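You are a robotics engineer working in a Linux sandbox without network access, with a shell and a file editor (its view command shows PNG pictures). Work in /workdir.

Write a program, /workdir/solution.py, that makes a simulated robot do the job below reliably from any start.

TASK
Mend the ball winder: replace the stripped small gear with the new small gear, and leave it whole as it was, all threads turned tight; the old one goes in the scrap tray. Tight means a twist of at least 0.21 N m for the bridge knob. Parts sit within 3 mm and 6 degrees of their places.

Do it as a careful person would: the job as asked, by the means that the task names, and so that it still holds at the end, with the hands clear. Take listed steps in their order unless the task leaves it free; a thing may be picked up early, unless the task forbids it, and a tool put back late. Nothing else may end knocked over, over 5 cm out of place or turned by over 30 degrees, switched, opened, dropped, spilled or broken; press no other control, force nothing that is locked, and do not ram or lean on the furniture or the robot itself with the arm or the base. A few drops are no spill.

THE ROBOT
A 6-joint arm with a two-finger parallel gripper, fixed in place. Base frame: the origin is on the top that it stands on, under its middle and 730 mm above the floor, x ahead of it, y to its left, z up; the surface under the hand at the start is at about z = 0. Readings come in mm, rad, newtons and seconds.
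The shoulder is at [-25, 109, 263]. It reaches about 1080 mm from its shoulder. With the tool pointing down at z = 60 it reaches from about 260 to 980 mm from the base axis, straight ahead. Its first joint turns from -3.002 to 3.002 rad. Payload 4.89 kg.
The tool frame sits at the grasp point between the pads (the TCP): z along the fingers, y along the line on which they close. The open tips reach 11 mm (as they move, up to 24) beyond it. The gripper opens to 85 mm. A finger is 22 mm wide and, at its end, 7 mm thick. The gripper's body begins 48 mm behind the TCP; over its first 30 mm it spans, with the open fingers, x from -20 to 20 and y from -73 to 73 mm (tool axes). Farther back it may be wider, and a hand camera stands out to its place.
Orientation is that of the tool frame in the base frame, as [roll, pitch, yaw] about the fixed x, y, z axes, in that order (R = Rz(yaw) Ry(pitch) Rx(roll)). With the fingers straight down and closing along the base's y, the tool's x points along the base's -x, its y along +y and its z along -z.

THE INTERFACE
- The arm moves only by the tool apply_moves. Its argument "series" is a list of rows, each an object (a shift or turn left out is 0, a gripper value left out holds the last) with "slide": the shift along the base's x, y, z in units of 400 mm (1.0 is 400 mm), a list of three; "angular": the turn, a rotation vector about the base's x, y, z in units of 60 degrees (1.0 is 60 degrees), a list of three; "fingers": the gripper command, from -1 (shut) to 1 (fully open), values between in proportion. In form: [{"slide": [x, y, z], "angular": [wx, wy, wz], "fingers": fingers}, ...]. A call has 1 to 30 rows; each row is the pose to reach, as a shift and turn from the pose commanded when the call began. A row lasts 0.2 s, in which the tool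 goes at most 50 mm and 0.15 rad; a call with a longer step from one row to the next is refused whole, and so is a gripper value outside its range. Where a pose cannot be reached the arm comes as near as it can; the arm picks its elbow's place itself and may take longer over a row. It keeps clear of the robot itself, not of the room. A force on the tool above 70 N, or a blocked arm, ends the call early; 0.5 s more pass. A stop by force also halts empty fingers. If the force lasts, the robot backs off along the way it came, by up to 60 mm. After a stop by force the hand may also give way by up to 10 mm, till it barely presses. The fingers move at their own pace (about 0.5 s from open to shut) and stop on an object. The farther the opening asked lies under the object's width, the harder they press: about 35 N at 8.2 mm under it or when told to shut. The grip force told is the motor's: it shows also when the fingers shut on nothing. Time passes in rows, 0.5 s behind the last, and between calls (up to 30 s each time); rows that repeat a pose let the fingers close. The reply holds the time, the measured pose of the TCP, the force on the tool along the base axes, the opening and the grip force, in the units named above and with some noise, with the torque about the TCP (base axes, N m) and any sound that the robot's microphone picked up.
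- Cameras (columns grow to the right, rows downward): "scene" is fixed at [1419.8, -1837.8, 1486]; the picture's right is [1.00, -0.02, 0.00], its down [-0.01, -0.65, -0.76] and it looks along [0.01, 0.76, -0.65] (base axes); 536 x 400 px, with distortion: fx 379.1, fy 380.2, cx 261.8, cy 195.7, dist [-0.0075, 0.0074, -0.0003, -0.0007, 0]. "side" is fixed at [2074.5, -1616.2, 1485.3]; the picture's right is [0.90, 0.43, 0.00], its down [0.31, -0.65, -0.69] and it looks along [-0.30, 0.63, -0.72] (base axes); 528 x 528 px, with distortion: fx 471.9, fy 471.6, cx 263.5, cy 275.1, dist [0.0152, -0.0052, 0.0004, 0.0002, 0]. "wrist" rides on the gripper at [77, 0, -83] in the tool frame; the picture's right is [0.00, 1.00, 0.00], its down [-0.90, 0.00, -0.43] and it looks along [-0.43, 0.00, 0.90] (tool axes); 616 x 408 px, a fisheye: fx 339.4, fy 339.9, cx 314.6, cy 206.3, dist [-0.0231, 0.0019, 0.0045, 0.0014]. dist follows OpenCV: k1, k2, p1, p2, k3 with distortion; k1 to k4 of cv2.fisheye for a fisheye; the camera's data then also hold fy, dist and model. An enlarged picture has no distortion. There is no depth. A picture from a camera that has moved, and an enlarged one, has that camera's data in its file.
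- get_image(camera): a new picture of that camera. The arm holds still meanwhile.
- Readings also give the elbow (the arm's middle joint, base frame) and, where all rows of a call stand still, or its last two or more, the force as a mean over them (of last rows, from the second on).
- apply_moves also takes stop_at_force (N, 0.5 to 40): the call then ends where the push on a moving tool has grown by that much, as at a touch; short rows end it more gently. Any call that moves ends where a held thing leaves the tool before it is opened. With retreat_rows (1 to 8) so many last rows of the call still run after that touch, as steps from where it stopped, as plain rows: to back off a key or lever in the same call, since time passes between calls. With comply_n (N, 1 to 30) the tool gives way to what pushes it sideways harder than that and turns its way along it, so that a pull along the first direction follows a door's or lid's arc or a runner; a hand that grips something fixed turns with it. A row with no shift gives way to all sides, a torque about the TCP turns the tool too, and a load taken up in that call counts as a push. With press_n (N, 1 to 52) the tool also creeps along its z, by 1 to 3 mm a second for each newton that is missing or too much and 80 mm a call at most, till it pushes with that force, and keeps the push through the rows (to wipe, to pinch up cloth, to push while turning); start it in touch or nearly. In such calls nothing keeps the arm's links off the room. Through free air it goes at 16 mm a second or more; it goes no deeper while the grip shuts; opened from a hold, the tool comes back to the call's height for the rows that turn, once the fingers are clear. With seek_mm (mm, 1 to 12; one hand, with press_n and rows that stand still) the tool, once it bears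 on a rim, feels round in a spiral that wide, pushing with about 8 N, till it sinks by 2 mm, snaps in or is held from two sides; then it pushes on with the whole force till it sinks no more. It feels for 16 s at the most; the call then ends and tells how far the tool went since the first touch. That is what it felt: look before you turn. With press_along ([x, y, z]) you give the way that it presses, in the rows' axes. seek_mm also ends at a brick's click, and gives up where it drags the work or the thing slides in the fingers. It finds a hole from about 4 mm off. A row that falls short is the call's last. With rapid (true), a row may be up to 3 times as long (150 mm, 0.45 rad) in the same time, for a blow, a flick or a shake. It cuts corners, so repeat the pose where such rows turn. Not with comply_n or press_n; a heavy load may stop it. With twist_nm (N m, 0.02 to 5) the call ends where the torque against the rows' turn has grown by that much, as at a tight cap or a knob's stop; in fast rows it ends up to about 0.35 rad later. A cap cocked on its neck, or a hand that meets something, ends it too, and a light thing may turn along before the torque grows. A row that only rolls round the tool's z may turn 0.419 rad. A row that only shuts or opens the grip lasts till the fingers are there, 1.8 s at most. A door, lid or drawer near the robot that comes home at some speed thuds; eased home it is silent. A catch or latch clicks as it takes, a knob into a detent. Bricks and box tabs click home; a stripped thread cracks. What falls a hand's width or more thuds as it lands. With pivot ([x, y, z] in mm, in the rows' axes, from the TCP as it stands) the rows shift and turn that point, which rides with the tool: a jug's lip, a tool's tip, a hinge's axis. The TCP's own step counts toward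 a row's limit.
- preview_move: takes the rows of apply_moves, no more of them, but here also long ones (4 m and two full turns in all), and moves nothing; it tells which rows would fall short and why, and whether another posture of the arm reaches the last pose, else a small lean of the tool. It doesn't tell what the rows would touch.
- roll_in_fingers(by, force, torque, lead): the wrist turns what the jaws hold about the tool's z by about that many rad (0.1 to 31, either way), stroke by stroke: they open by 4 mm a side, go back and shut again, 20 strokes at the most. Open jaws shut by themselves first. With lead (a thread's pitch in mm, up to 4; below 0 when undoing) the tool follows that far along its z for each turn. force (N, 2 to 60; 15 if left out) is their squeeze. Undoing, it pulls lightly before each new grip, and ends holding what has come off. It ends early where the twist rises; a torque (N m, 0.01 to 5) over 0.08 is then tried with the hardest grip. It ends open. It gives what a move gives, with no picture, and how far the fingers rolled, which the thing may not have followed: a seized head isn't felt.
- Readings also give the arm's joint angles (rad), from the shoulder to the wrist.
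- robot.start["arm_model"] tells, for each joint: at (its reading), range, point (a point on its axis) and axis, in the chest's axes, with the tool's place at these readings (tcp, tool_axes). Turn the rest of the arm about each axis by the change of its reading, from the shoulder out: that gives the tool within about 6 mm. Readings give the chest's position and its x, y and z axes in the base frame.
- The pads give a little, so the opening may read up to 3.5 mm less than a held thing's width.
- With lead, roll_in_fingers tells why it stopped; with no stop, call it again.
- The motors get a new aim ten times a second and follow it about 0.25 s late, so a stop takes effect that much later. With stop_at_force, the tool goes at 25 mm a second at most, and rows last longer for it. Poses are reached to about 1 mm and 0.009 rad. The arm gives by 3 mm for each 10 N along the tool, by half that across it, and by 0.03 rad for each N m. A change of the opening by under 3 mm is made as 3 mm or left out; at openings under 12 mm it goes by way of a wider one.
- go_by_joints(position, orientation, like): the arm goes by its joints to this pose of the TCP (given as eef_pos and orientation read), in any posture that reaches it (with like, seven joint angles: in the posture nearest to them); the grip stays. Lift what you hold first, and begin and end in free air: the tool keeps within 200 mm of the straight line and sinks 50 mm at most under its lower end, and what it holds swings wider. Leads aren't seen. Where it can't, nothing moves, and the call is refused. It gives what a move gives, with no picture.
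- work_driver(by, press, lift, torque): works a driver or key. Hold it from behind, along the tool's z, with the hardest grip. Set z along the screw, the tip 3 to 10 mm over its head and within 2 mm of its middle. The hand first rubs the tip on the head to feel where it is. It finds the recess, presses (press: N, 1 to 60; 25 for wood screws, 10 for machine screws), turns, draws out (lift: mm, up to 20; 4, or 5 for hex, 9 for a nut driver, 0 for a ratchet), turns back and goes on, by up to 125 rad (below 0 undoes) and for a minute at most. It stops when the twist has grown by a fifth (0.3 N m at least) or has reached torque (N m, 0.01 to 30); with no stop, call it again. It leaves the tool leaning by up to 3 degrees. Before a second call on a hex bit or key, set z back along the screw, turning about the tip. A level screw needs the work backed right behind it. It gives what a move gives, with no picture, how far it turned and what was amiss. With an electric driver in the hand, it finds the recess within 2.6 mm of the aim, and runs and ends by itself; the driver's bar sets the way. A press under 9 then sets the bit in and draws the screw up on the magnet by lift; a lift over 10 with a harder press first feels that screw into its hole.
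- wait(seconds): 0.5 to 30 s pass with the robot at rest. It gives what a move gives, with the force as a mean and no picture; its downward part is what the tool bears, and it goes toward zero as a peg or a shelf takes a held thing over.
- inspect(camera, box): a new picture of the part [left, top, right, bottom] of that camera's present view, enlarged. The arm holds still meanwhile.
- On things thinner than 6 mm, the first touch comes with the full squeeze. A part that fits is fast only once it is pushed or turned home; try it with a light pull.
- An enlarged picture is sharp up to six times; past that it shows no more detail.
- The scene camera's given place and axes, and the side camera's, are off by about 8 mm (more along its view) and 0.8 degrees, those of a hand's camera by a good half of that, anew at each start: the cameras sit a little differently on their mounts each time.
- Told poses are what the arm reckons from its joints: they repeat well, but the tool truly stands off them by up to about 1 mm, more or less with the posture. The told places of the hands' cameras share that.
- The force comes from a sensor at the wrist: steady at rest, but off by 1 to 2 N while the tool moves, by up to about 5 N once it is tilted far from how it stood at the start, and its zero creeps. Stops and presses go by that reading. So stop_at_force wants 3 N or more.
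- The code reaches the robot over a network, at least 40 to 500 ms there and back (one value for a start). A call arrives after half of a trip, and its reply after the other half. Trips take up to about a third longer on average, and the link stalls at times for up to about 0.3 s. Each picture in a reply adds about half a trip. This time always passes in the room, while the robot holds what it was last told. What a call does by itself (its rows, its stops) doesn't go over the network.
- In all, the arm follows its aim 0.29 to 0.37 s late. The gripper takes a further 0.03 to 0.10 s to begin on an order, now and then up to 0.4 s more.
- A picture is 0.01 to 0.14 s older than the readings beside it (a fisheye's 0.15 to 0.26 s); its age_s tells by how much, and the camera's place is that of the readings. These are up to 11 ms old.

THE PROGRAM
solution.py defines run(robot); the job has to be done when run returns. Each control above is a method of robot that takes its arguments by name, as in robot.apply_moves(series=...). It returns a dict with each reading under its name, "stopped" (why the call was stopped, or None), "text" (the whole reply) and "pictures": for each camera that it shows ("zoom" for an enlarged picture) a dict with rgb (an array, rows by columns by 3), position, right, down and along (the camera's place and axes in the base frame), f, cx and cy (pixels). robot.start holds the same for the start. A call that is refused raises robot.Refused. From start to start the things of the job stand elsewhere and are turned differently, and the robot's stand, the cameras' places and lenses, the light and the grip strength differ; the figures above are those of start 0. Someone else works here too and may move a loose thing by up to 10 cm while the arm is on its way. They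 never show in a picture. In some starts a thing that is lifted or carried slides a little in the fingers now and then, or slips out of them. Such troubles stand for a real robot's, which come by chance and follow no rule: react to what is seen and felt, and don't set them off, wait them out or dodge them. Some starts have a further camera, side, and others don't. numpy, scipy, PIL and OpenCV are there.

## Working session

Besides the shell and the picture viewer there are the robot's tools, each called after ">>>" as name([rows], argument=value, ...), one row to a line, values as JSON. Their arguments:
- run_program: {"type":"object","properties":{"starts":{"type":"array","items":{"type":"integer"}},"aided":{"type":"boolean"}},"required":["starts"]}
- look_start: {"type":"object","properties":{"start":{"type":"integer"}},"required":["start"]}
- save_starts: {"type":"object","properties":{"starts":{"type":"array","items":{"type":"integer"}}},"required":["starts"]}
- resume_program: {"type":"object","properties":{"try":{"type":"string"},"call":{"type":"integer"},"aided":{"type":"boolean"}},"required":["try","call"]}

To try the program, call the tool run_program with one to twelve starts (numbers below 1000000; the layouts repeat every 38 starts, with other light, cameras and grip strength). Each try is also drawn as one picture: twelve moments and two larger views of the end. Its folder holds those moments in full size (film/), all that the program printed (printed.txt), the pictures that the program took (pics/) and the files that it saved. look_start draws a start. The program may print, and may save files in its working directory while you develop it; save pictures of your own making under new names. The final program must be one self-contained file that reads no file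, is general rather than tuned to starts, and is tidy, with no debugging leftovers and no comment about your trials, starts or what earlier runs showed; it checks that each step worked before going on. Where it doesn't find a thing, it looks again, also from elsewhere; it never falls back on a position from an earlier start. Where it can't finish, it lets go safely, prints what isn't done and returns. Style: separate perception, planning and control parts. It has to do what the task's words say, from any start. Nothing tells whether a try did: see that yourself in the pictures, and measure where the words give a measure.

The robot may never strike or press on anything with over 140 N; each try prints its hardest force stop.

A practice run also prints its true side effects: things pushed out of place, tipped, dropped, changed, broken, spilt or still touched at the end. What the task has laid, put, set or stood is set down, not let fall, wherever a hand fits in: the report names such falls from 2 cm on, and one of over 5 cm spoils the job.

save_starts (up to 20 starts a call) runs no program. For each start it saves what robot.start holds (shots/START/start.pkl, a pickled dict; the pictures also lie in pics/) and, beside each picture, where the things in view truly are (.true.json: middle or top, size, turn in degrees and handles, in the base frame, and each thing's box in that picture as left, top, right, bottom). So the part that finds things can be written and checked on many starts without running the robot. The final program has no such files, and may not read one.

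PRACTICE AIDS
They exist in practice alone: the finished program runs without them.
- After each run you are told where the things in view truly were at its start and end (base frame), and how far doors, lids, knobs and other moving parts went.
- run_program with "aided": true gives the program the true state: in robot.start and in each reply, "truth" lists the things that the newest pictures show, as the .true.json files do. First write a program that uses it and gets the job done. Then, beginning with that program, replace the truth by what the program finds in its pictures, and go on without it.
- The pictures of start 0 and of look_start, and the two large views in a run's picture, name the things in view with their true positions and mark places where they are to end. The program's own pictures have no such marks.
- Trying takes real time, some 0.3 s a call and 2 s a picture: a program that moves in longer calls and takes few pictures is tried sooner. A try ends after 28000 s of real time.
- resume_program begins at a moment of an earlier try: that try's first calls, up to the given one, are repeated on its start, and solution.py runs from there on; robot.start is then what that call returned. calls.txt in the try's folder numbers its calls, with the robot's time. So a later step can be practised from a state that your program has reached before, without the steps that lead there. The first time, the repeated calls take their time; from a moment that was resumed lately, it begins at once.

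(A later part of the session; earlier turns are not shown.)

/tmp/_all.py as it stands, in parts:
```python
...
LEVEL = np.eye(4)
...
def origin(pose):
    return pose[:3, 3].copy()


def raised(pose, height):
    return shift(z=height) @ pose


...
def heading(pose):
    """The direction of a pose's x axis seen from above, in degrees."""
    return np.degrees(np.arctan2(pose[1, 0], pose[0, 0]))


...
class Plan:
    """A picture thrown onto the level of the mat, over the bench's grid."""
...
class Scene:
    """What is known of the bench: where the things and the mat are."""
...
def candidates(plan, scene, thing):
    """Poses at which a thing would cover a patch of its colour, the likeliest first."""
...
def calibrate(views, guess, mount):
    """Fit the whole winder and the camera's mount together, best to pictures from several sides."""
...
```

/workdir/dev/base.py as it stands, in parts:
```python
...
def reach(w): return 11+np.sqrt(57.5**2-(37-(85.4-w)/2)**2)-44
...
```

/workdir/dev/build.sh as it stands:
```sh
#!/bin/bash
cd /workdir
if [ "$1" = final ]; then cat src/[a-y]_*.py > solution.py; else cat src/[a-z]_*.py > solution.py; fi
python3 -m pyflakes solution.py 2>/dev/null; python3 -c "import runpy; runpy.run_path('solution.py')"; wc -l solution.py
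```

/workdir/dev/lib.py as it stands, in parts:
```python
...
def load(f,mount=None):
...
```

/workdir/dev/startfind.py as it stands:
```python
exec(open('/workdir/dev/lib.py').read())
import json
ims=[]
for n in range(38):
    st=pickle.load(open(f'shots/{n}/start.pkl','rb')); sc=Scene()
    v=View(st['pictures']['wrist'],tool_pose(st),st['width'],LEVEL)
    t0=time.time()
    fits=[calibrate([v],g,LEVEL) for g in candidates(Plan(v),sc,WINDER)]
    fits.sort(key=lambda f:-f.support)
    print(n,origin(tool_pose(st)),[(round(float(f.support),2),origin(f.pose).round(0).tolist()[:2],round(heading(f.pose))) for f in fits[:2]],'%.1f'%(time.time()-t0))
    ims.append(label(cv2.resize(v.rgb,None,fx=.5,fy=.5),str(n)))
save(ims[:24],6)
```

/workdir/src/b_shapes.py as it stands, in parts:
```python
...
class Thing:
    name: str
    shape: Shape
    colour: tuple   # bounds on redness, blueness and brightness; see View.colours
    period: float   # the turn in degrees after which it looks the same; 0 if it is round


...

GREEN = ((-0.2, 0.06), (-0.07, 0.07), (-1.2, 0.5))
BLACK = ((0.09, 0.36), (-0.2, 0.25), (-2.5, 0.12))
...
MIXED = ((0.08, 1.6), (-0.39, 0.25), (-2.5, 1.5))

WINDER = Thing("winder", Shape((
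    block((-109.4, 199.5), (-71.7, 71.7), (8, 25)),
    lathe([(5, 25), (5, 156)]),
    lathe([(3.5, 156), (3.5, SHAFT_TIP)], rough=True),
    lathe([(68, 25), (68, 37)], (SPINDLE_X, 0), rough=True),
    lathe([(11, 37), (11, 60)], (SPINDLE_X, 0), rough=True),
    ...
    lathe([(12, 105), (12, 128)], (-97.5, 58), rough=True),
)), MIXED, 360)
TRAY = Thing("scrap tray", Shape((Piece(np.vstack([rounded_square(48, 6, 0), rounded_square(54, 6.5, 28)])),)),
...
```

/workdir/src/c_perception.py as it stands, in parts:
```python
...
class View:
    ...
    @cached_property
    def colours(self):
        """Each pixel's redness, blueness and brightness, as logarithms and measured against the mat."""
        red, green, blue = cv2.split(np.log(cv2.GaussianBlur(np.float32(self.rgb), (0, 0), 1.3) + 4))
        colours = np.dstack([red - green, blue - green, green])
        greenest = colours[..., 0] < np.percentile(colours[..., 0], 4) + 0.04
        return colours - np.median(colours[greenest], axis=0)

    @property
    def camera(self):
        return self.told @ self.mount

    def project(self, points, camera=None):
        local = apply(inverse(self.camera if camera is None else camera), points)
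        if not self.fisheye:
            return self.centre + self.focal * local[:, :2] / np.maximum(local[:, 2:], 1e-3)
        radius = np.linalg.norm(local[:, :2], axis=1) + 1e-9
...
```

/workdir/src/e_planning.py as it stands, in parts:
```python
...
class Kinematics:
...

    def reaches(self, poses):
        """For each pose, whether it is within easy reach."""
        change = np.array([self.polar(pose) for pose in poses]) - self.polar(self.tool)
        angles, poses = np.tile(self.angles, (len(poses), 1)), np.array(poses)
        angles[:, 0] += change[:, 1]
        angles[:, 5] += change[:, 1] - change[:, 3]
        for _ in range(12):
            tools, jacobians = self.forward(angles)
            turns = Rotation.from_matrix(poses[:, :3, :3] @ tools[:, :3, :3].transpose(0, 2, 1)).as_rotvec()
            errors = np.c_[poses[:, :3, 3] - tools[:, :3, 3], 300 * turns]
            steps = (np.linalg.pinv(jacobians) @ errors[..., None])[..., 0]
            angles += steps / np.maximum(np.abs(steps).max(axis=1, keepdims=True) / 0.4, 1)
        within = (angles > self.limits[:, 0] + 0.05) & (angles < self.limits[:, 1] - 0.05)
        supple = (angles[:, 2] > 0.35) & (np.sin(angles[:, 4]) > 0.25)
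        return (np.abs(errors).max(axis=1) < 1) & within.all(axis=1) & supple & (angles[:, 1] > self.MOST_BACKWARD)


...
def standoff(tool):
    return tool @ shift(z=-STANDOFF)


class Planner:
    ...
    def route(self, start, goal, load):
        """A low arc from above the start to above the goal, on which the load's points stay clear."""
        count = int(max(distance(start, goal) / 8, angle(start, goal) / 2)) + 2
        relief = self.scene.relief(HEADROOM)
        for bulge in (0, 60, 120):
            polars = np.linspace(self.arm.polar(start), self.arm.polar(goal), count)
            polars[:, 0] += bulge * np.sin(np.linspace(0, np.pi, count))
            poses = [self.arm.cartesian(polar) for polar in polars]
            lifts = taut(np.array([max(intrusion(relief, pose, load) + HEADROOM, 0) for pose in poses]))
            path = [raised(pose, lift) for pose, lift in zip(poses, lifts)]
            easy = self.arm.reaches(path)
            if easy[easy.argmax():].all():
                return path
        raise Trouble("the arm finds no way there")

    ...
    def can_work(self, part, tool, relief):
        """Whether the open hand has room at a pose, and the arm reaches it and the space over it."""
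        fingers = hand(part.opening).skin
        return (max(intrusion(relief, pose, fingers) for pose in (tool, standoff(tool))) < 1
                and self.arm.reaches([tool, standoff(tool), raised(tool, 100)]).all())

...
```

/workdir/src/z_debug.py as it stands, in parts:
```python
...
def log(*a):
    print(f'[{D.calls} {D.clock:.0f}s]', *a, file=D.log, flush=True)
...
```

```bash
cd /workdir && cat > dev/ed.py <<'E'
def sub(f,a,b,n=1):
    f='/workdir/src/'+f; s=open(f).read(); assert s.count(a)>=1,(f,a); open(f,'w').write(s.replace(a,b,n))
def span(f,a,z,b):
    """replace from the start of a up to (not including) z"""
    f='/workdir/src/'+f; s=open(f).read(); i=s.index(a); j=s.index(z,i) if z else len(s); open(f,'w').write(s[:i]+b+s[j:])
E
python3 - <<'E'
exec(open('/workdir/dev/ed.py').read())
span('b_shapes.py','GREEN = (','WINDER = ','''GREEN = ((-0.15, 0.13), (-0.15, 0.08), (-1.2, 0.5))
BLACK = ((-0.1, 0.4), (0.14, 0.4), (-2.5, 0.15))
WHITE = ((-0.15, 0.3), (0.14, 0.32), (0.1, 1.5))
GREY = ((-0.15, 0.17), (0.14, 0.32), (-1.2, 1.5))
CREAM = ((0.14, 0.58), (0.04, 0.17), (-0.2, 1.5))
BEECH = ((0.22, 1.0), (-0.08, 0.15), (-0.7, 1.5))
BRASS = ((0.6, 2.5), (-1.0, -0.05), (-1.4, 1.2))
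BROWN = ((0.25, 1.0), (0.22, 0.42), (-1.0, 0.4))
RED = ((0.4, 2.0), (0.45, 1.5), (-1.2, 0.6))
WARM = ((0.2, 2.5), (-1.0, 1.5), (-2.5, 1.5))

''')
sub('b_shapes.py',')), MIXED, 360)',')), WARM, 360)')
sub('b_shapes.py','YELLOW','BRASS')
sub('b_shapes.py','bounds on redness, blueness and brightness','bounds on warmth, pinkness and brightness')
span('c_perception.py','''        """Each pixel's redness''','    @property','''        """Each pixel's warmth, pinkness and brightness, as logarithms and measured against the mat."""
        red, green, blue = cv2.split(np.log(cv2.GaussianBlur(np.float32(self.rgb), (0, 0), 1.3) + 4))
        colours = np.dstack([red - blue, red + blue - 2 * green, green])
        greenest = red - green < np.percentile(red - green, 4) + 0.04
        return colours - np.median(colours[greenest], axis=0)

''')
sub('e_planning.py','def reaches(self, poses):','def reaches(self, poses, bend=0.4):')
sub('e_planning.py','whether it is within easy reach.','whether it is within easy reach, with the elbow bent by so much at least.')
sub('e_planning.py','angles[:, 2] > 0.35','angles[:, 2] > bend')
sub('e_planning.py','easy = self.arm.reaches(path)','easy = self.arm.reaches(path, bend=0.1)')
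sub('e_planning.py','[tool, standoff(tool), raised(tool, 100)]','[tool, standoff(tool), raised(standoff(tool), 60)]')
E
cat > dev/regress_find.py <<'E'
exec(open('/workdir/dev/lib.py').read())
for run in sorted(glob.glob('runs/02[2-9]_*')):
    v=load(sorted(glob.glob(run+'/v_*.pk'))[0]); t0=time.time()
    fits=sorted([calibrate([v],g,LEVEL) for g in candidates(Plan(v),Scene(),WINDER)],key=lambda f:-f.support)
    print(run,[(round(float(f.support),2),origin(f.pose).round(0).tolist()[:2],round(heading(f.pose))) for f in fits[:2]],len(fits),'%.1f'%(time.time()-t0))
E
python3 dev/regress_find.py; python3 dev/startfind.py | cut -c1-90 | head -20; python3 dev/plantest.py | cut -c1-60 | tr '\n' ';'
```

```text
runs/022_start0 [(0.77, [263.0, 428.0], 90), (0.39, [263.0, 520.0], -90)] 6 1.1
runs/022_start2 [(0.8, [219.0, 478.0], 90), (0.47, [219.0, 568.0], -90)] 6 1.0
runs/022_start21 [(0.85, [265.0, 434.0], 89), (0.47, [266.0, 523.0], -91)] 6 1.3
runs/023_start1 [(0.9, [264.0, 428.0], 90), (0.51, [264.0, 526.0], -90)] 6 1.3
runs/023_start21 [(0.88, [264.0, 433.0], 89), (0.54, [264.0, 521.0], -91)] 6 1.3
runs/023_start3 [(0.89, [265.0, 425.0], 90), (0.54, [265.0, 516.0], -90)] 6 1.2
runs/023_start4 [(0.91, [265.0, 433.0], 90), (0.54, [264.0, 522.0], -90)] 6 1.5
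runs/023_start5 [(0.91, [263.0, 481.0], 90), (0.53, [262.0, 576.0], -90)] 6 1.3
runs/023_start6 [(0.87, [263.0, 481.0], 90), (0.53, [263.0, 573.0], -90)] 6 1.4
runs/023_start7 [(0.89, [263.0, 381.0], 90), (0.55, [263.0, 472.0], -90)] 6 1.5
runs/023_start8 [(0.89, [261.0, 428.0], 90), (0.53, [260.0, 518.0], -90)] 6 1.3
0 [400.5 434.4 351.2] [(0.89, [266.0, 428.0], 90), (0.43, [268.0, 522.0], -91)] 1.1
1 [-11.2 519.3 344. ] [(0.13, [-72.0, 551.0], -90), (0.09, [-78.0, 453.0], 87)] 1.7
2 [-144.2  359.8  368.9] [(0.19, [238.0, 490.0], -143), (0.19, [242.0, 489.0], -164)] 1.1
3 [ 25.5 559.7 444.5] [(0.33, [250.0, 429.0], 83), (0.23, [527.0, 593.0], -90)] 1.4
4 [-87.1 378.  396.9] [(0.19, [331.0, 423.0], -25), (0.18, [411.0, 410.0], -176)] 1.1
5 [-66.7 556.5 412. ] [(0.32, [225.0, 575.0], -91), (0.31, [235.0, 488.0], 106)] 1.4
6 [-86.8 466.3 405.9] [(0.31, [326.0, 443.0], 0), (0.29, [410.0, 454.0], -179)] 1.1
7 [403.7 494.8 387.1] [(0.9, [269.0, 382.0], 90), (0.5, [272.0, 473.0], -90)] 1.3
8 [298.7 363.4 397.5] [(0.87, [260.0, 429.0], 90), (0.52, [260.0, 517.0], -90)] 1.4
9 [274.4 411.9 415.5] [(0.85, [268.0, 433.0], 89), (0.47, [268.0, 523.0], -91)] 1.3
10 [385.4 274.4 390.9] [(0.85, [224.0, 481.0], 90), (0.59, [224.0, 575.0], -90)] 1.0
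11 [310.5 389.3 375.1] [(0.83, [269.0, 378.0], 90), (0.5, [269.0, 467.0], -90)] 1.5
12 [148.1 494.8 340.7] [(0.47, [259.0, 429.0], 90), (0.38, [258.0, 531.0], -90)] 1.9
13 [366.3 359.  341.8] [(0.92, [268.0, 380.0], 90), (0.51, [271.0, 476.0], -90)] 1.2
14 [223.8 449.9 414.3] [(0.82, [213.0, 482.0], 90), (0.47, [211.0, 572.0], -90)] 1.5
15 [156.7 578.9 401.1] [(0.72, [264.0, 430.0], 90), (0.35, [259.0, 520.0], -89)] 1.8
16 [394.2 241.5 415. ] [(0.88, [268.0, 431.0], 90), (0.51, [268.0, 524.0], -90)] 1.2
17 [ 89.4 474.9 418.3] [(0.47, [250.0, 476.0], 90), (0.41, [235.0, 569.0], -90)] 1.6
18 [ -0.9 468.7 444.4] [(0.41, [203.0, 475.0], 91), (0.34, [195.0, 569.0], -89)] 1.8
19 [370.1 489.2 353.7] [(0.9, [258.0, 426.0], 90), (0.5, [256.0, 512.0], -90)] 1.3
0 4 0 4.0s [-33, 0];1 4 0 4.0s [0, 0];2 4 0 4.0s [-33, 0];3 4 0 3.8s [-33, 0];4 4 0 3.6s [-33, 0];5 4 0 3.9s [-33, 0];6 4 0 3.6s [-33, 0];7 4 0 3.8s [-16, 0];8 4 0 5.7s [-33, 0];9 4 0 3.7s [-33, 0];10 4 0 3.7s [-33, 0];11 4 0 3.7s [-16, 0];12 4 0 3.8s [0, 0];13 4 0 3.9s [-16, 0];14 4 0 4.1s [-33, 0];15 4 0 3.9s [-33, 0];16 4 0 3.9s [-33, 0];17 4 0 5.7s [-33, 0];18 4 0 4.0s [-33, 0];19 4 0 3.9s [-33, 0];20 4 0 3.9s [-33, 0];21 4 0 8.2s [-33, 0];22 4 0 4.0s [-33, 0];23 4 0 8.0s [-33, 0];24 4 0 5.7s [-33, 0];25 4 0 7.6s [-16, 0];26 4 0 3.7s [-33, 0];27 4 0 8.1s [-33, 0];28 4 0 3.7s [-33, 0];29 4 0 3.7s [-33, 0];30 4 0 3.9s [-33, 0];31 4 0 3.8s [-33, 0];32 4 0 5.3s [-33, 0];33 4 0 6.3s [-33, 0];34 4 0 4.1s [-33, 0];35 4 0 4.2s [-33, 0];36 4 0 4.1s [-33, 0];37 4 0 4.2s [-33, 0];
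```

```bash
cd /workdir && dev/build.sh && rm -rf runs/023_*/pics runs/022_*/pics && df -h /workdir | tail -1
```

```text
1467 solution.py
/dev/vda        252G  2.2G   80G   3% /
```

>>> run_program(starts=[0,1,2,9,10,11,12,13,14,15,16,17], aided=true)

```text
start 0: the program ran to its end; ended at 152 s after 99 calls; force stops 0; side effects: none; picture: runs/024_start0/film.png
truly, at the start (base frame, mm): wooden gear middle [265.0, 525.0, 58.0], turned 90.0 degrees; new small gear middle [453.0, 254.0, 27.0], turned -142.0 degrees; gear bridge middle [265.0, 486.0, 61.0], turned 90.0 degrees; platter middle [265.0, 430.0, 75.0], turned 90.0 degrees; winding cone middle [265.0, 430.0, 122.0], turned 90.0 degrees; bridge knob middle [265.0, 362.0, 75.0], turned 90.0 degrees; bridge knob middle [265.0, 610.0, 75.0], turned 90.0 degrees; winder crank middle [288.0, 525.0, 95.0], turned 90.0 degrees; end cap middle [265.0, 430.0, 174.0], turned 90.0 degrees; stripped small gear middle [265.0, 430.0, 52.0], turned 90.0 degrees; winder scrap top [370.0, 770.0, 13.0], turned 90.0 degrees; ball winder base middle [265.0, 475.0, 93.0], turned 90.0 degrees; ball winder kit board middle [310.0, 480.0, 5.0], turned 90.0 degrees; ball winder leaflet middle [7.0, 480.0, 213.0], turned 90.0 degrees
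truly, at the end (base frame, mm): wooden gear middle [265.0, 525.0, 58.0], turned 90.0 degrees; new small gear middle [453.0, 254.0, 27.0], turned -142.0 degrees; gear bridge middle [265.0, 486.0, 61.0], turned 90.0 degrees; platter middle [260.0, 237.0, 14.0], turned 90.0 degrees; winding cone middle [214.0, 765.0, 27.0], turned -11.0 degrees; bridge knob middle [265.0, 362.0, 75.0], turned 90.0 degrees; bridge knob middle [265.0, 610.0, 75.0], turned 90.0 degrees; winder crank middle [311.0, 730.0, 34.0], turned 36.0 degrees; end cap middle [380.0, 224.0, 17.0], turned 90.0 degrees; stripped small gear middle [265.0, 430.0, 52.0], turned 90.0 degrees; winder scrap top [371.0, 770.0, 13.0], turned 90.0 degrees; ball winder kit board middle [310.0, 480.0, 5.0], turned 90.0 degrees; ball winder base middle [265.0, 475.0, 93.0], turned 90.0 degrees; scrap tray middle [371.0, 770.0, 23.0], turned 90.0 degrees
crank: it does not sit in the fingers as it should
crank: it slipped from the fingers

start 1: the program ran to its end; ended at 542 s after 280 calls; force stops 0; side effects: none; picture: runs/024_start1/film.png
truly, at the start (base frame, mm): wooden gear middle [265.0, 525.0, 58.0], turned 90.0 degrees; new small gear middle [435.0, 164.0, 27.0], turned -21.0 degrees; gear bridge middle [265.0, 486.0, 61.0], turned 90.0 degrees; platter middle [265.0, 430.0, 75.0], turned 90.0 degrees; winding cone middle [265.0, 430.0, 122.0], turned 90.0 degrees; bridge knob middle [265.0, 362.0, 75.0], turned 90.0 degrees; bridge knob middle [265.0, 610.0, 75.0], turned 90.0 degrees; winder crank middle [288.0, 525.0, 95.0], turned 90.0 degrees; end cap middle [265.0, 430.0, 174.0], turned 90.0 degrees; stripped small gear middle [265.0, 430.0, 52.0], turned 90.0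 degrees; winder scrap top [292.0, 706.0, 13.0], turned 94.0 degrees; ball winder leaflet middle [7.0, 480.0, 213.0], turned 90.0 degrees; ball winder base middle [265.0, 475.0, 93.0], turned 90.0 degrees
truly, at the end (base frame, mm): wooden gear middle [265.0, 525.0, 58.0], turned 90.0 degrees; new small gear middle [435.0, 164.0, 27.0], turned -21.0 degrees; gear bridge middle [404.0, 464.0, 14.0], turned 91.0 degrees; platter middle [320.0, 247.0, 14.0], turned 90.0 degrees; winding cone middle [212.0, 812.0, 51.0], turned 90.0 degrees; bridge knob middle [405.0, 260.0, 18.0], turned 93.0 degrees; bridge knob middle [405.0, 727.0, 18.0], turned 92.0 degrees; winder crank middle [405.0, 800.0, 33.0], turned 90.0 degrees; end cap middle [404.0, 656.0, 17.0], turned 90.0 degrees; stripped small gear middle [305.0, 402.0, 60.0], turned 113.0 degrees; winder scrap top [292.0, 706.0, 13.0], turned 94.0 degrees; ball winder kit board middle [310.0, 480.0, 5.0], turned 90.0 degrees; ball winder base middle [265.0, 475.0, 93.0], turned 90.0 degrees; scrap tray middle [292.0, 706.0, 23.0], turned 94.0 degrees
stripped gear: it slipped from the fingers

start 2: the program ran to its end; ended at 1180 s after 575 calls; force stops 0; side effects: none; picture: runs/024_start2/film.png
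truly, at the start (base frame, mm): wooden gear middle [215.0, 575.0, 58.0], turned 90.0 degrees; new small gear middle [384.0, 296.0, 27.0], turned -14.0 degrees; gear bridge middle [215.0, 536.0, 61.0], turned 90.0 degrees; platter middle [215.0, 480.0, 75.0], turned 90.0 degrees; winding cone middle [215.0, 480.0, 122.0], turned 90.0 degrees; bridge knob middle [215.0, 412.0, 75.0], turned 90.0 degrees; winder crank middle [238.0, 575.0, 95.0], turned 90.0 degrees; end cap middle [215.0, 480.0, 174.0], turned 90.0 degrees; stripped small gear middle [215.0, 480.0, 52.0], turned 90.0 degrees; ball winder leaflet middle [-43.0, 530.0, 213.0], turned 90.0 degrees
truly, at the end (base frame, mm): wooden gear middle [214.0, 575.0, 58.0], turned 89.0 degrees; new small gear middle [214.0, 481.0, 52.0], turned -25.0 degrees; gear bridge middle [214.0, 536.0, 61.0], turned 90.0 degrees; platter middle [214.0, 480.0, 75.0], turned 90.0 degrees; winding cone middle [213.0, 480.0, 122.0], turned 89.0 degrees; bridge knob middle [213.0, 412.0, 75.0], turned 179.0 degrees; bridge knob middle [215.0, 660.0, 75.0], turned 179.0 degrees; winder crank middle [237.0, 575.0, 95.0], turned 90.0 degrees; end cap middle [214.0, 480.0, 174.0], turned 108.0 degrees; stripped small gear middle [322.0, 818.0, 31.0], turned 54.0 degrees; winder scrap top [320.0, 820.0, 13.0], turned 90.0 degrees; ball winder base middle [214.0, 525.0, 93.0], turned 90.0 degrees; ball winder kit board middle [260.0, 530.0, 5.0], turned 90.0 degrees; ball winder leaflet middle [-43.0, 530.0, 213.0], turned 90.0 degrees; scrap tray middle [320.0, 820.0, 23.0], turned 90.0 degrees
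The winder is mended.

start 9: the program ran to its end; ended at 1085 s after 573 calls; force stops 0; side effects: none; picture: runs/024_start9/film.png
truly, at the start (base frame, mm): wooden gear middle [265.0, 525.0, 58.0], turned 90.0 degrees; new small gear middle [460.0, 262.0, 27.0], turned -84.0 degrees; gear bridge middle [265.0, 486.0, 61.0], turned 90.0 degrees; platter middle [265.0, 430.0, 75.0], turned 90.0 degrees; winding cone middle [265.0, 430.0, 122.0], turned 90.0 degrees; bridge knob middle [265.0, 362.0, 75.0], turned 90.0 degrees; bridge knob middle [265.0, 610.0, 75.0], turned 90.0 degrees; winder crank middle [288.0, 525.0, 95.0], turned 90.0 degrees; end cap middle [265.0, 430.0, 174.0], turned 90.0 degrees; stripped small gear middle [265.0, 430.0, 52.0], turned 90.0 degrees; winder scrap top [370.0, 770.0, 13.0], turned 90.0 degrees; ball winder leaflet middle [7.0, 480.0, 213.0], turned 90.0 degrees; ball winder base middle [265.0, 475.0, 93.0], turned 90.0 degrees; ball winder kit board middle [310.0, 480.0, 5.0], turned 90.0 degrees
truly, at the end (base frame, mm): wooden gear middle [263.0, 524.0, 58.0], turned 89.0 degrees; new small gear middle [263.0, 429.0, 52.0], turned -91.0 degrees; gear bridge middle [263.0, 484.0, 61.0], turned 89.0 degrees; platter middle [263.0, 429.0, 75.0], turned 88.0 degrees; winding cone middle [262.0, 429.0, 122.0], turned 89.0 degrees; bridge knob middle [262.0, 361.0, 75.0], turned 103.0 degrees; bridge knob middle [265.0, 609.0, 75.0], turned 106.0 degrees; winder crank middle [286.0, 524.0, 95.0], turned 90.0 degrees; end cap middle [262.0, 429.0, 174.0], turned 89.0 degrees; stripped small gear middle [370.0, 768.0, 31.0], turned 58.0 degrees; winder scrap top [371.0, 770.0, 13.0], turned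 90.0 degrees; ball winder base middle [263.0, 474.0, 93.0], turned 89.0 degrees; ball winder kit board middle [311.0, 480.0, 5.0], turned 90.0 degrees; ball winder leaflet middle [7.0, 480.0, 213.0], turned 90.0 degrees; scrap tray middle [371.0, 770.0, 23.0], turned 90.0 degrees
The winder is mended.

start 10: the program ran to its end; ended at 1095 s after 572 calls; force stops 0; side effects: none; picture: runs/024_start10/film.png
truly, at the start (base frame, mm): wooden gear middle [215.0, 575.0, 58.0], turned 90.0 degrees; new small gear middle [257.0, 310.0, 27.0], turned 30.0 degrees; gear bridge middle [215.0, 536.0, 61.0], turned 90.0 degrees; platter middle [215.0, 480.0, 75.0], turned 90.0 degrees; winding cone middle [215.0, 480.0, 122.0], turned 90.0 degrees; bridge knob middle [215.0, 412.0, 75.0], turned 90.0 degrees; bridge knob middle [215.0, 660.0, 75.0], turned 90.0 degrees; winder crank middle [238.0, 575.0, 95.0], turned 90.0 degrees; end cap middle [215.0, 480.0, 174.0], turned 90.0 degrees; stripped small gear middle [215.0, 480.0, 52.0], turned 90.0 degrees; winder scrap top [320.0, 820.0, 13.0], turned 90.0 degrees
truly, at the end (base frame, mm): wooden gear middle [215.0, 574.0, 58.0], turned 90.0 degrees; new small gear middle [214.0, 479.0, 52.0], turned 24.0 degrees; gear bridge middle [214.0, 535.0, 61.0], turned 89.0 degrees; platter middle [214.0, 479.0, 75.0], turned 89.0 degrees; winding cone middle [214.0, 479.0, 122.0], turned 89.0 degrees; bridge knob middle [213.0, 411.0, 75.0], turned -176.0 degrees; bridge knob middle [215.0, 659.0, 75.0], turned 139.0 degrees; winder crank middle [238.0, 574.0, 95.0], turned 90.0 degrees; end cap middle [214.0, 479.0, 174.0], turned 90.0 degrees; stripped small gear middle [322.0,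 818.0, 31.0], turned 57.0 degrees; winder scrap top [321.0, 820.0, 13.0], turned 90.0 degrees; ball winder base middle [214.0, 524.0, 93.0], turned 90.0 degrees; ball winder kit board middle [261.0, 530.0, 5.0], turned 90.0 degrees; ball winder leaflet middle [-43.0, 530.0, 213.0], turned 90.0 degrees; scrap tray middle [321.0, 820.0, 23.0], turned 90.0 degrees
The winder is mended.

start 11: the program ran to its end; ended at 1082 s after 571 calls; force stops 0; side effects: none; picture: runs/024_start11/film.png
truly, at the start (base frame, mm): wooden gear middle [265.0, 475.0, 58.0], turned 90.0 degrees; new small gear middle [389.0, 429.0, 27.0], turned -47.0 degrees; gear bridge middle [265.0, 436.0, 61.0], turned 90.0 degrees; platter middle [265.0, 380.0, 75.0], turned 90.0 degrees; winding cone middle [265.0, 380.0, 122.0], turned 90.0 degrees; bridge knob middle [265.0, 312.0, 75.0], turned 90.0 degrees; bridge knob middle [265.0, 560.0, 75.0], turned 90.0 degrees; winder crank middle [288.0, 475.0, 95.0], turned 90.0 degrees; end cap middle [265.0, 380.0, 174.0], turned 90.0 degrees; stripped small gear middle [265.0, 380.0, 52.0], turned 90.0 degrees; winder scrap top [370.0, 720.0, 13.0], turned 90.0 degrees; ball winder base middle [265.0, 425.0, 93.0], turned 90.0 degrees; ball winder leaflet middle [7.0, 430.0, 213.0], turned 90.0 degrees; ball winder kit board middle [310.0, 430.0, 5.0], turned 90.0 degrees
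truly, at the end (base frame, mm): wooden gear middle [263.0, 474.0, 58.0], turned 89.0 degrees; new small gear middle [262.0, 379.0, 52.0], turned -58.0 degrees; gear bridge middle [263.0, 435.0, 61.0], turned 90.0 degrees; platter middle [263.0, 379.0, 75.0], turned 90.0 degrees; winding cone middle [262.0, 379.0, 122.0], turned 89.0 degrees; bridge knob middle [261.0, 311.0, 75.0], turned 100.0 degrees; bridge knob middle [265.0, 559.0, 75.0], turned 106.0 degrees; winder crank middle [286.0, 474.0, 95.0], turned 90.0 degrees; end cap middle [262.0, 379.0, 174.0], turned 90.0 degrees; stripped small gear middle [373.0, 718.0, 31.0], turned 74.0 degrees; winder scrap top [371.0, 720.0, 13.0], turned 90.0 degrees; ball winder base middle [263.0, 424.0, 93.0], turned 89.0 degrees; ball winder kit board middle [311.0, 430.0, 5.0], turned 90.0 degrees; ball winder leaflet middle [7.0, 430.0, 213.0], turned 90.0 degrees; scrap tray middle [371.0, 720.0, 23.0], turned 90.0 degrees
The winder is mended.

start 12: the program ran to its end; ended at 666 s after 367 calls; force stops 0; side effects: winder bridge is still touched; picture: runs/024_start12/film.png
truly, at the start (base frame, mm): wooden gear middle [265.0, 525.0, 58.0], turned 90.0 degrees; new small gear middle [415.0, 210.0, 27.0], turned 42.0 degrees; gear bridge middle [265.0, 486.0, 61.0], turned 90.0 degrees; platter middle [265.0, 430.0, 75.0], turned 90.0 degrees; winding cone middle [265.0, 430.0, 122.0], turned 90.0 degrees; bridge knob middle [265.0, 362.0, 75.0], turned 90.0 degrees; bridge knob middle [265.0, 610.0, 75.0], turned 90.0 degrees; winder crank middle [288.0, 525.0, 95.0], turned 90.0 degrees; end cap middle [265.0, 430.0, 174.0], turned 90.0 degrees; stripped small gear middle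 [265.0, 430.0, 52.0], turned 90.0 degrees; winder scrap top [244.0, 707.0, 13.0], turned 173.0 degrees; ball winder leaflet middle [7.0, 480.0, 213.0], turned 90.0 degrees; ball winder base middle [265.0, 475.0, 93.0], turned 90.0 degrees; ball winder kit board middle [310.0, 480.0, 5.0], turned 90.0 degrees; scrap tray middle [244.0, 707.0, 23.0], turned 173.0 degrees
truly, at the end (base frame, mm): wooden gear middle [265.0, 525.0, 58.0], turned 90.0 degrees; new small gear middle [266.0, 430.0, 52.0], turned 41.0 degrees; gear bridge middle [404.0, 380.0, 32.0], turned 90.0 degrees; platter middle [259.0, 236.0, 14.0], turned 88.0 degrees; winding cone middle [367.0, 812.0, 51.0], turned 90.0 degrees; bridge knob middle [343.0, 259.0, 18.0], turned 92.0 degrees; bridge knob middle [356.0, 716.0, 18.0], turned 93.0 degrees; winder crank middle [272.0, 836.0, 33.0], turned 90.0 degrees; end cap middle [391.0, 656.0, 17.0], turned 90.0 degrees; stripped small gear middle [246.0, 720.0, 31.0], turned 85.0 degrees; winder scrap top [244.0, 707.0, 13.0], turned 173.0 degrees; ball winder kit board middle [310.0, 480.0, 5.0], turned 90.0 degrees; ball winder base middle [265.0, 475.0, 93.0], turned 90.0 degrees; scrap tray middle [244.0, 707.0, 23.0], turned 173.0 degrees; ball winder leaflet middle [7.0, 480.0, 213.0], turned 90.0 degrees
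stripped gear: it does not sit in the fingers as it should
gear bridge: it does not sit in the fingers as it should
gear bridge: it does not sit in the fingers as it should
gear bridge: it does not sit in the fingers as it should
gear bridge: it does not sit in the fingers as it should
gear bridge: it does not sit in the fingers as it should
gear bridge: it does not sit in the fingers as it should
Not done: the gear bridge could not be moved.

start 13: the program ran to its end; ended at 1084 s after 571 calls; force stops 0; side effects: none; picture: runs/024_start13/film.png
truly, at the start (base frame, mm): wooden gear middle [265.0, 475.0, 58.0], turned 90.0 degrees; new small gear middle [411.0, 220.0, 27.0], turned 99.0 degrees; gear bridge middle [265.0, 436.0, 61.0], turned 90.0 degrees; platter middle [265.0, 380.0, 75.0], turned 90.0 degrees; winding cone middle [265.0, 380.0, 122.0], turned 90.0 degrees; bridge knob middle [265.0, 312.0, 75.0], turned 90.0 degrees; bridge knob middle [265.0, 560.0, 75.0], turned 90.0 degrees; winder crank middle [288.0, 475.0, 95.0], turned 90.0 degrees; end cap middle [265.0, 380.0, 174.0], turned 90.0 degrees; stripped small gear middle [265.0, 380.0, 52.0], turned 90.0 degrees; winder scrap top [370.0, 720.0, 13.0], turned 90.0 degrees; ball winder base middle [265.0, 425.0, 93.0], turned 90.0 degrees; ball winder kit board middle [310.0, 430.0, 5.0], turned 90.0 degrees; ball winder leaflet middle [7.0, 430.0, 213.0], turned 90.0 degrees
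truly, at the end (base frame, mm): wooden gear middle [264.0, 474.0, 58.0], turned 90.0 degrees; new small gear middle [264.0, 379.0, 52.0], turned 106.0 degrees; gear bridge middle [264.0, 435.0, 61.0], turned 89.0 degrees; platter middle [264.0, 379.0, 75.0], turned 89.0 degrees; winding cone middle [264.0, 379.0, 122.0], turned 89.0 degrees; bridge knob middle [263.0, 311.0, 75.0], turned -176.0 degrees; bridge knob middle [265.0, 559.0, 75.0], turned -178.0 degrees; winder crank middle [287.0, 474.0, 95.0], turned 90.0 degrees; end cap middle [264.0, 379.0, 174.0], turned 89.0 degrees; stripped small gear middle [369.0, 718.0, 31.0], turned 73.0 degrees; winder scrap top [371.0, 720.0, 13.0], turned 90.0 degrees; ball winder base middle [264.0, 424.0, 93.0], turned 90.0 degrees; ball winder kit board middle [311.0, 430.0, 5.0], turned 90.0 degrees; ball winder leaflet middle [3.0, 433.0, 213.0], turned 89.0 degrees; scrap tray middle [371.0, 720.0, 23.0], turned 90.0 degrees
The winder is mended.

start 14: the program ran to its end; ended at 1073 s after 572 calls; force stops 0; side effects: none; picture: runs/024_start14/film.png
truly, at the start (base frame, mm): wooden gear middle [215.0, 575.0, 58.0], turned 90.0 degrees; new small gear middle [321.0, 190.0, 27.0], turned -50.0 degrees; gear bridge middle [215.0, 536.0, 61.0], turned 90.0 degrees; platter middle [215.0, 480.0, 75.0], turned 90.0 degrees; winding cone middle [215.0, 480.0, 122.0], turned 90.0 degrees; bridge knob middle [215.0, 412.0, 75.0], turned 90.0 degrees; bridge knob middle [215.0, 660.0, 75.0], turned 90.0 degrees; winder crank middle [238.0, 575.0, 95.0], turned 90.0 degrees; end cap middle [215.0, 480.0, 174.0], turned 90.0 degrees; stripped small gear middle [215.0, 480.0, 52.0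], turned 90.0 degrees; winder scrap top [320.0, 820.0, 13.0], turned 90.0 degrees; ball winder leaflet middle [-43.0, 530.0, 213.0], turned 90.0 degrees; ball winder base middle [215.0, 525.0, 93.0], turned 90.0 degrees; ball winder kit board middle [260.0, 530.0, 5.0], turned 90.0 degrees
truly, at the end (base frame, mm): wooden gear middle [214.0, 574.0, 58.0], turned 89.0 degrees; new small gear middle [214.0, 479.0, 52.0], turned -41.0 degrees; gear bridge middle [214.0, 535.0, 61.0], turned 90.0 degrees; platter middle [214.0, 479.0, 75.0], turned 90.0 degrees; winding cone middle [214.0, 479.0, 122.0], turned 89.0 degrees; bridge knob middle [213.0, 411.0, 75.0], turned 133.0 degrees; bridge knob middle [215.0, 659.0, 75.0], turned 127.0 degrees; winder crank middle [237.0, 574.0, 95.0], turned 90.0 degrees; end cap middle [214.0, 479.0, 174.0], turned 89.0 degrees; stripped small gear middle [323.0, 819.0, 31.0], turned 57.0 degrees; winder scrap top [321.0, 821.0, 13.0], turned 90.0 degrees; ball winder base middle [214.0, 524.0, 93.0], turned 90.0 degrees; ball winder kit board middle [261.0, 531.0, 5.0], turned 90.0 degrees; ball winder leaflet middle [-43.0, 530.0, 213.0], turned 90.0 degrees; scrap tray middle [321.0, 821.0, 23.0], turned 90.0 degrees
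The winder is mended.

start 15: the program ran to its end; ended at 1094 s after 573 calls; force stops 0; side effects: none; picture: runs/024_start15/film.png
truly, at the start (base frame, mm): wooden gear middle [265.0, 525.0, 58.0], turned 90.0 degrees; new small gear middle [462.0, 250.0, 27.0], turned 110.0 degrees; gear bridge middle [265.0, 486.0, 61.0], turned 90.0 degrees; platter middle [265.0, 430.0, 75.0], turned 90.0 degrees; winding cone middle [265.0, 430.0, 122.0], turned 90.0 degrees; bridge knob middle [265.0, 362.0, 75.0], turned 90.0 degrees; bridge knob middle [265.0, 610.0, 75.0], turned 90.0 degrees; winder crank middle [288.0, 525.0, 95.0], turned 90.0 degrees; end cap middle [265.0, 430.0, 174.0], turned 90.0 degrees; stripped small gear middle [265.0, 430.0, 52.0], turned 90.0 degrees; winder scrap top [370.0, 770.0, 13.0], turned 90.0 degrees; ball winder leaflet middle [7.0, 480.0, 213.0], turned 90.0 degrees; ball winder base middle [265.0, 475.0, 93.0], turned 90.0 degrees; ball winder kit board middle [310.0, 480.0, 5.0], turned 90.0 degrees
truly, at the end (base frame, mm): wooden gear middle [264.0, 525.0, 58.0], turned 90.0 degrees; new small gear middle [263.0, 430.0, 52.0], turned 106.0 degrees; gear bridge middle [264.0, 485.0, 61.0], turned 90.0 degrees; platter middle [264.0, 430.0, 75.0], turned 90.0 degrees; winding cone middle [263.0, 430.0, 122.0], turned 90.0 degrees; bridge knob middle [263.0, 362.0, 75.0], turned -177.0 degrees; bridge knob middle [265.0, 610.0, 75.0], turned -179.0 degrees; winder crank middle [287.0, 525.0, 95.0], turned 90.0 degrees; end cap middle [263.0, 430.0, 174.0], turned 88.0 degrees; stripped small gear middle [371.0, 769.0, 31.0], turned 57.0 degrees; winder scrap top [371.0, 770.0, 13.0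], turned 90.0 degrees; ball winder base middle [264.0, 475.0, 93.0], turned 90.0 degrees; ball winder kit board middle [310.0, 480.0, 5.0], turned 90.0 degrees; ball winder leaflet middle [7.0, 480.0, 213.0], turned 90.0 degrees; scrap tray middle [371.0, 770.0, 23.0], turned 90.0 degrees
The winder is mended.

start 16: the program ran to its end; ended at 176 s after 104 calls; force stops 0; side effects: winder crank is still touched; winder scrap is still touched; picture: runs/024_start16/film.png
truly, at the start (base frame, mm): wooden gear middle [265.0, 525.0, 58.0], turned 90.0 degrees; new small gear middle [305.0, 228.0, 27.0], turned -136.0 degrees; gear bridge middle [265.0, 486.0, 61.0], turned 90.0 degrees; platter middle [265.0, 430.0, 75.0], turned 90.0 degrees; winding cone middle [265.0, 430.0, 122.0], turned 90.0 degrees; bridge knob middle [265.0, 362.0, 75.0], turned 90.0 degrees; bridge knob middle [265.0, 610.0, 75.0], turned 90.0 degrees; winder crank middle [288.0, 525.0, 95.0], turned 90.0 degrees; end cap middle [265.0, 430.0, 174.0], turned 90.0 degrees; stripped small gear middle [265.0, 430.0, 52.0], turned 90.0 degrees; winder scrap top [370.0, 770.0, 13.0], turned 90.0 degrees
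truly, at the end (base frame, mm): wooden gear middle [265.0, 525.0, 58.0], turned 90.0 degrees; new small gear middle [305.0, 228.0, 27.0], turned -136.0 degrees; gear bridge middle [265.0, 486.0, 61.0], turned 90.0 degrees; platter middle [404.0, 236.0, 14.0], turned 90.0 degrees; winding cone middle [260.0, 691.0, 51.0], turned 90.0 degrees; bridge knob middle [265.0, 610.0, 75.0], turned 90.0 degrees; winder crank middle [359.0, 717.0, 59.0], turned 90.0 degrees; end cap middle [381.0, 656.0, 17.0], turned 90.0 degrees; stripped small gear middle [265.0, 430.0, 52.0], turned 90.0 degrees; winder scrap top [375.0, 784.0, 13.0], turned 89.0 degrees; scrap tray middle [375.0, 784.0, 23.0], turned 89.0 degrees; ball winder kit board middle [310.0, 480.0, 5.0], turned 90.0 degrees; ball winder base middle [265.0, 475.0, 93.0], turned 90.0 degrees; roller crank middle [121.0, 760.0, -194.0], turned -90.0 degrees; packer brush middle [115.0, 593.0, -193.0], turned 90.0 degrees; small yellow gear middle [115.0, 681.0, -211.0], turned 90.0 degrees
crank: the hand met something on its way
crank: the hand met something on its way
crank: the hand met something on its way
crank: the hand met something on its way
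crank: the hand met something on its way
crank: the hand met something on its way
Not done: the crank could not be moved.

start 17: the program ran to its end; ended at 1332 s after 572 calls; force stops 0; side effects: none; picture: runs/024_start17/film.png
truly, at the start (base frame, mm): wooden gear middle [265.0, 575.0, 58.0], turned 90.0 degrees; new small gear middle [434.0, 471.0, 27.0], turned -37.0 degrees; gear bridge middle [265.0, 536.0, 61.0], turned 90.0 degrees; platter middle [265.0, 480.0, 75.0], turned 90.0 degrees; winding cone middle [265.0, 480.0, 122.0], turned 90.0 degrees; bridge knob middle [265.0, 412.0, 75.0], turned 90.0 degrees; bridge knob middle [265.0, 660.0, 75.0], turned 90.0 degrees; winder crank middle [288.0, 575.0, 95.0], turned 90.0 degrees; end cap middle [265.0, 480.0, 174.0], turned 90.0 degrees; stripped small gear middle [265.0, 480.0, 52.0], turned 90.0 degrees; winder scrap top [370.0, 820.0, 13.0], turned 90.0 degrees; ball winder leaflet middle [7.0, 530.0, 213.0], turned 90.0 degrees; ball winder base middle [265.0, 525.0, 93.0], turned 90.0 degrees
truly, at the end (base frame, mm): wooden gear middle [264.0, 575.0, 58.0], turned 90.0 degrees; new small gear middle [264.0, 480.0, 52.0], turned -25.0 degrees; gear bridge middle [264.0, 536.0, 61.0], turned 90.0 degrees; platter middle [264.0, 480.0, 75.0], turned 90.0 degrees; winding cone middle [263.0, 480.0, 122.0], turned 90.0 degrees; bridge knob middle [264.0, 412.0, 75.0], turned -175.0 degrees; bridge knob middle [264.0, 660.0, 75.0], turned -178.0 degrees; winder crank middle [287.0, 575.0, 95.0], turned 90.0 degrees; end cap middle [264.0, 480.0, 174.0], turned 90.0 degrees; stripped small gear middle [368.0, 822.0, 31.0], turned 57.0 degrees; winder scrap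 top [370.0, 820.0, 13.0], turned 90.0 degrees; ball winder base middle [264.0, 525.0, 93.0], turned 90.0 degrees; ball winder kit board middle [310.0, 530.0, 5.0], turned 90.0 degrees; ball winder leaflet middle [7.0, 530.0, 213.0], turned 90.0 degrees; scrap tray middle [370.0, 820.0, 23.0], turned 90.0 degrees
The winder is mended.
```

```bash
cd /workdir && cat > dev/lg.sh <<'E'
#!/bin/bash
# lg.sh run from to : compact log
awk -v a=$2 -v b=$3 '{n=substr($1,2)+0} n>=a && n<=b' /workdir/runs/$1/log.txt | sed -e 's/; the commanded pos.*//; s/; the comm.*//; s/the force on the tool changed by as much as was asked/GUARD/; s/stop_at_force/sf/; s/  */ /g; s/ \. apply//' | cut -c1-${4:-175}
E
chmod +x dev/lg.sh; rm -rf runs/024_*/pics; dev/lg.sh 024_start0 78 99; echo; dev/lg.sh 024_start1 264 280; echo;  dev/lg.sh 024_start16 84 98
```

```text
[78 120s] 3 p [266.5 525.4 157.7] f [-0.1 -0.2 0.1] tz 0.0 w 35.9 0.1 
[79 123s] 14 {'sf': 6.0} p [264.4 525.1 98.6] f [ 0.1 0.4 -0.2] tz -0.01 w 35.9 0.0 
[81 123s] sight v_0081 crank 0.68 moved [-0.6 0.1 -0.4] at [286.7 524.8 96.7] err [-1.3 -0.2 1.7] yaw 89.8/90.0 lean 1.1/0
[82 125s] 3 {'sf': 6.0} p [264.2 524.8 97.7] f [ 0.2 0.7 -0.1] tz 0.01 w 35.9 0.2 
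[83 126s] 3 p [264.2 524.7 97.8] f [0. 0.2 0.3] tz 0.01 w 22.0 34.6 
[84 129s] 12 {'sf': 24} p [264.3 524.5 113. ] f [-0.3 -0.2 0.8] tz -0.02 w 18.4 35.1 pop 
[85 131s] 4 {'sf': 12} p [265.1 524.2 120.9] f [-0.4 0.2 -0.4] tz -0.02 w 18.4 34.5 
[87 131s] inhand v_0087 crank 0.32 slid [ 7.2 0.2 -10. -0. 10.6 3.2] at [282.5 523.1 125.4] err [-20.5 0.1 34.4] yaw 86.7/86.0 lean 9.6/38
[87 131s] TROUBLE it does not sit in the fingers as it should <- run/mend/move/take/check_hold
[87 131s] RECOVER crank crank
[88 132s] 3 {'sf': 12} p [265.1 524.3 122.7] f [-0.3 0.5 -0.6] tz -0.02 w 18.4 34.6 
[88 132s] PARK crank
[88 132s] spot crank [213.7 800. 9. 0. 0. 90. ]
[89 135s] 14 p [225.2 764.1 117.9] f [ 0. 0.9 -0.1] tz 0.0 w 0.0 27.7 stopped in row 10: the held thing left the tool
[89 135s] TROUBLE it slipped from the fingers <- park/travel/follow/run/call
[89 135s] RECOVER crank crank
[90 137s] 3 p [225.1 764. 117.9] f [0.4 0.7 0.1] tz -0.01 w 35.9 0.0 
[91 139s] 8 p [225. 763.3 177.6] f [-0.1 0.5 -0.3] tz -0.03 w 35.9 0.1 
[92 142s] 7 p [320.5 764.5 186.7] f [0.4 0.1 0.6] tz -0.03 w 84.7 0.1 
[93 142s] LANDED crank [([311.0, 730.0, 34.0], 36.0, 93)]
[94 146s] 16 p [425.9 260.9 292.6] f [-0. -0.2 0.6] tz 0.0 w 84.7 0.1 
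[95 146s] LANDED crank [([311.0, 730.0, 34.0], 36.0, 93)]
[96 149s] 13 p [426. 679.7 293.2] f [-0. 0.6 0.7] tz -0.02 w 84.7 0.2 
[97 149s] LANDED crank [([311.0, 730.0, 34.0], 36.0, 93)]
[98 152s] 8 p [501.1 475.2 293.5] f [ 0.3 -0. 0.1] tz 0.01 w 84.7 0.0 
[99 152s] LANDED crank [([311.0, 730.0, 34.0], 36.0, 93)]
[99 152s] cpu 9.321186759000001

[264 512s] 3 {'sf': 6.0} p [277.6 430.2 71.9] f [ 0.7 -0.5 -1.4] tz -0.06 w 36.3 0.0 
[265 513s] 3 p [277.6 430.1 71.9] f [ 0.8 -0.8 -1.2] tz -0.04 w 22.1 44.3 
[266 520s] 30 {'sf': 12} p [277.4 429.7 218.7] f [ 0.4 -0.5 -2.6] tz -0.06 w 22.1 44.4 
[267 522s] 4 {'sf': 12} p [277.4 429.8 228.2] f [ 0.6 -0.3 -2.1] tz 0.0 w 22.1 44.5 
[269 522s] inhand v_0269 stripped gear 0.76 slid [ 0.4 0.5 -0.2 -0.1 -0.1 -0.1] at [264.8 430.3 209.3] err [-0.2 0.3 0.3] yaw 89.9/90.0 lean 0.3/0
[269 522s] SCRAP stripped gear
[270 524s] 14 p [306.8 516.8 207.9] f [ 0.3 -0.8 -1.6] tz -0.08 w 0.0 32.7 thud stopped in row 5: the held thing left the tool
[270 524s] TROUBLE it slipped from the fingers <- scrap/travel/follow/run/call
[270 524s] RECOVER stripped gear stripped gear
[271 526s] 3 p [306.5 516.6 207.4] f [ 0.1 -0.8 -1.6] tz -0.08 w 36.0 0.0 
[272 529s] 8 p [355.6 517. 242. ] f [ 0. -0.3 -1.4] tz -0.02 w 36.0 0.1 
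[273 531s] 7 p [389.8 516.9 186.8] f [ 0.9 0. -0.7] tz -0.03 w 84.8 0.1 
[274 531s] LANDED stripped gear [([305.0, 402.0, 60.0], 113.0, 90)]
[275 534s] 10 p [424.7 260. 293.5] f [ 0.2 -0.5 -0.3] tz -0.01 w 84.8 0.0 
[276 534s] LANDED stripped gear [([305.0, 402.0, 60.0], 113.0, 90)]
[277 538s] 13 p [424.1 679.1 293.2] f [0.1 0.2 0. ] tz -0.01 w 84.8 0.2 
[278 538s] LANDED stripped gear [([305.0, 402.0, 60.0], 113.0, 90)]
[279 541s] 8 p [500.2 475.6 293.7] f [ 0.3 0. -0.7] tz 0.04 w 84.8 0.0 
[280 541s] LANDED stripped gear [([305.0, 402.0, 60.0], 113.0, 90)]
[280 541s] cpu 13.236508066999999

[84 142s] 12 {'sf': 24} p [264.3 524.7 111.4] f [-0.4 -0.5 -0.5] tz -0.02 w 21.9 48.7 pop 
[85 144s] 5 {'sf': 12} p [264.2 524.9 121.2] f [-0.6 0.8 -0.5] tz -0.02 w 21.9 49.2 
[87 144s] inhand v_0087 crank 0.68 slid [ 0. 0.1 0.5 -0. -0.2 -0.1] at [286.5 524.9 119.7] err [-1.5 -0.1 0.7] yaw 89.9/90.0 lean 0.5/0
[87 144s] PARK crank
[87 144s] spot crank [333.7 716. 9. 0. 0. 90.1]
[88 148s] 11 p [334.5 716.7 60.5] f [-1.5 -4.9 14.5] tz 0.0 w 21.9 49.3 
[89 150s] 4 {'sf': 6.0} p [334.7 717.3 60.8] f [-0.8 -0.6 0.9] tz 0.01 w 21.9 48.6 stopped in row 3: GUARD
[89 150s] TROUBLE the hand met something on its way <- run/mend/move/park/travel
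[89 150s] RECOVER crank crank
[90 152s] 6 {'sf': 12} p [334.4 716.9 75. ] f [-0.3 -0.3 -1.1] tz -0.01 w 21.9 48.8 
[90 152s] PARK crank
[90 152s] spot crank [333.7 716. 9. 0. 0. 90.1]
[91 154s] 4 p [334.6 717.3 60.5] f [-1.5 -0.7 12.6] tz 0.01 w 21.9 48.6 
[92 155s] 4 {'sf': 6.0} p [334.7 717.3 60.8] f [-0.3 0. 0.8] tz 0.01 w 21.9 48.6 stopped in row 3: GUARD
[92 155s] TROUBLE the hand met something on its way <- move/recover/park/travel
[92 155s] RECOVER crank crank
[93 157s] 6 {'sf': 12} p [334.3 717.1 75.4] f [-0.3 0.1 -0.7] tz -0.01 w 21.9 48.8 
[93 157s] PARK crank
[93 157s] spot crank [333.7 716. 9. 0. 0. 90.1]
[94 159s] 4 p [334.5 717.3 60.4] f [-1.6 -3.1 13.2] tz 0.02 w 21.9 48.6 
[95 160s] 4 {'sf': 6.0} p [334.6 717.3 60.7] f [-1.1 -0.3 1.2] tz 0.0 w 21.9 48.4 stopped in row 3: GUARD
[95 160s] TROUBLE the hand met something on its way <- move/recover/park/travel
[95 160s] RECOVER crank crank
[96 162s] 6 {'sf': 12} p [334.3 717.1 74.3] f [ 0.1 0.7 -1. ] tz 0.0 w 21.9 48.4 
[96 162s] PARK crank
[96 162s] spot crank [333.7 716. 9. 0. 0. 90.1]
[97 164s] 4 p [334.3 717. 60.5] f [-1.6 -3.2 12.2] tz 0.02 w 21.9 48.3 
[98 166s] 4 {'sf': 6.0} p [334.5 717. 60.7] f [-0.7 -0.3 1.5] tz 0.01 w 21.9 49.1 stopped in row 3: GUARD
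[98 166s] TROUBLE the hand met something on its way <- move/recover/park/travel
[98 166s] RECOVER crank crank
```

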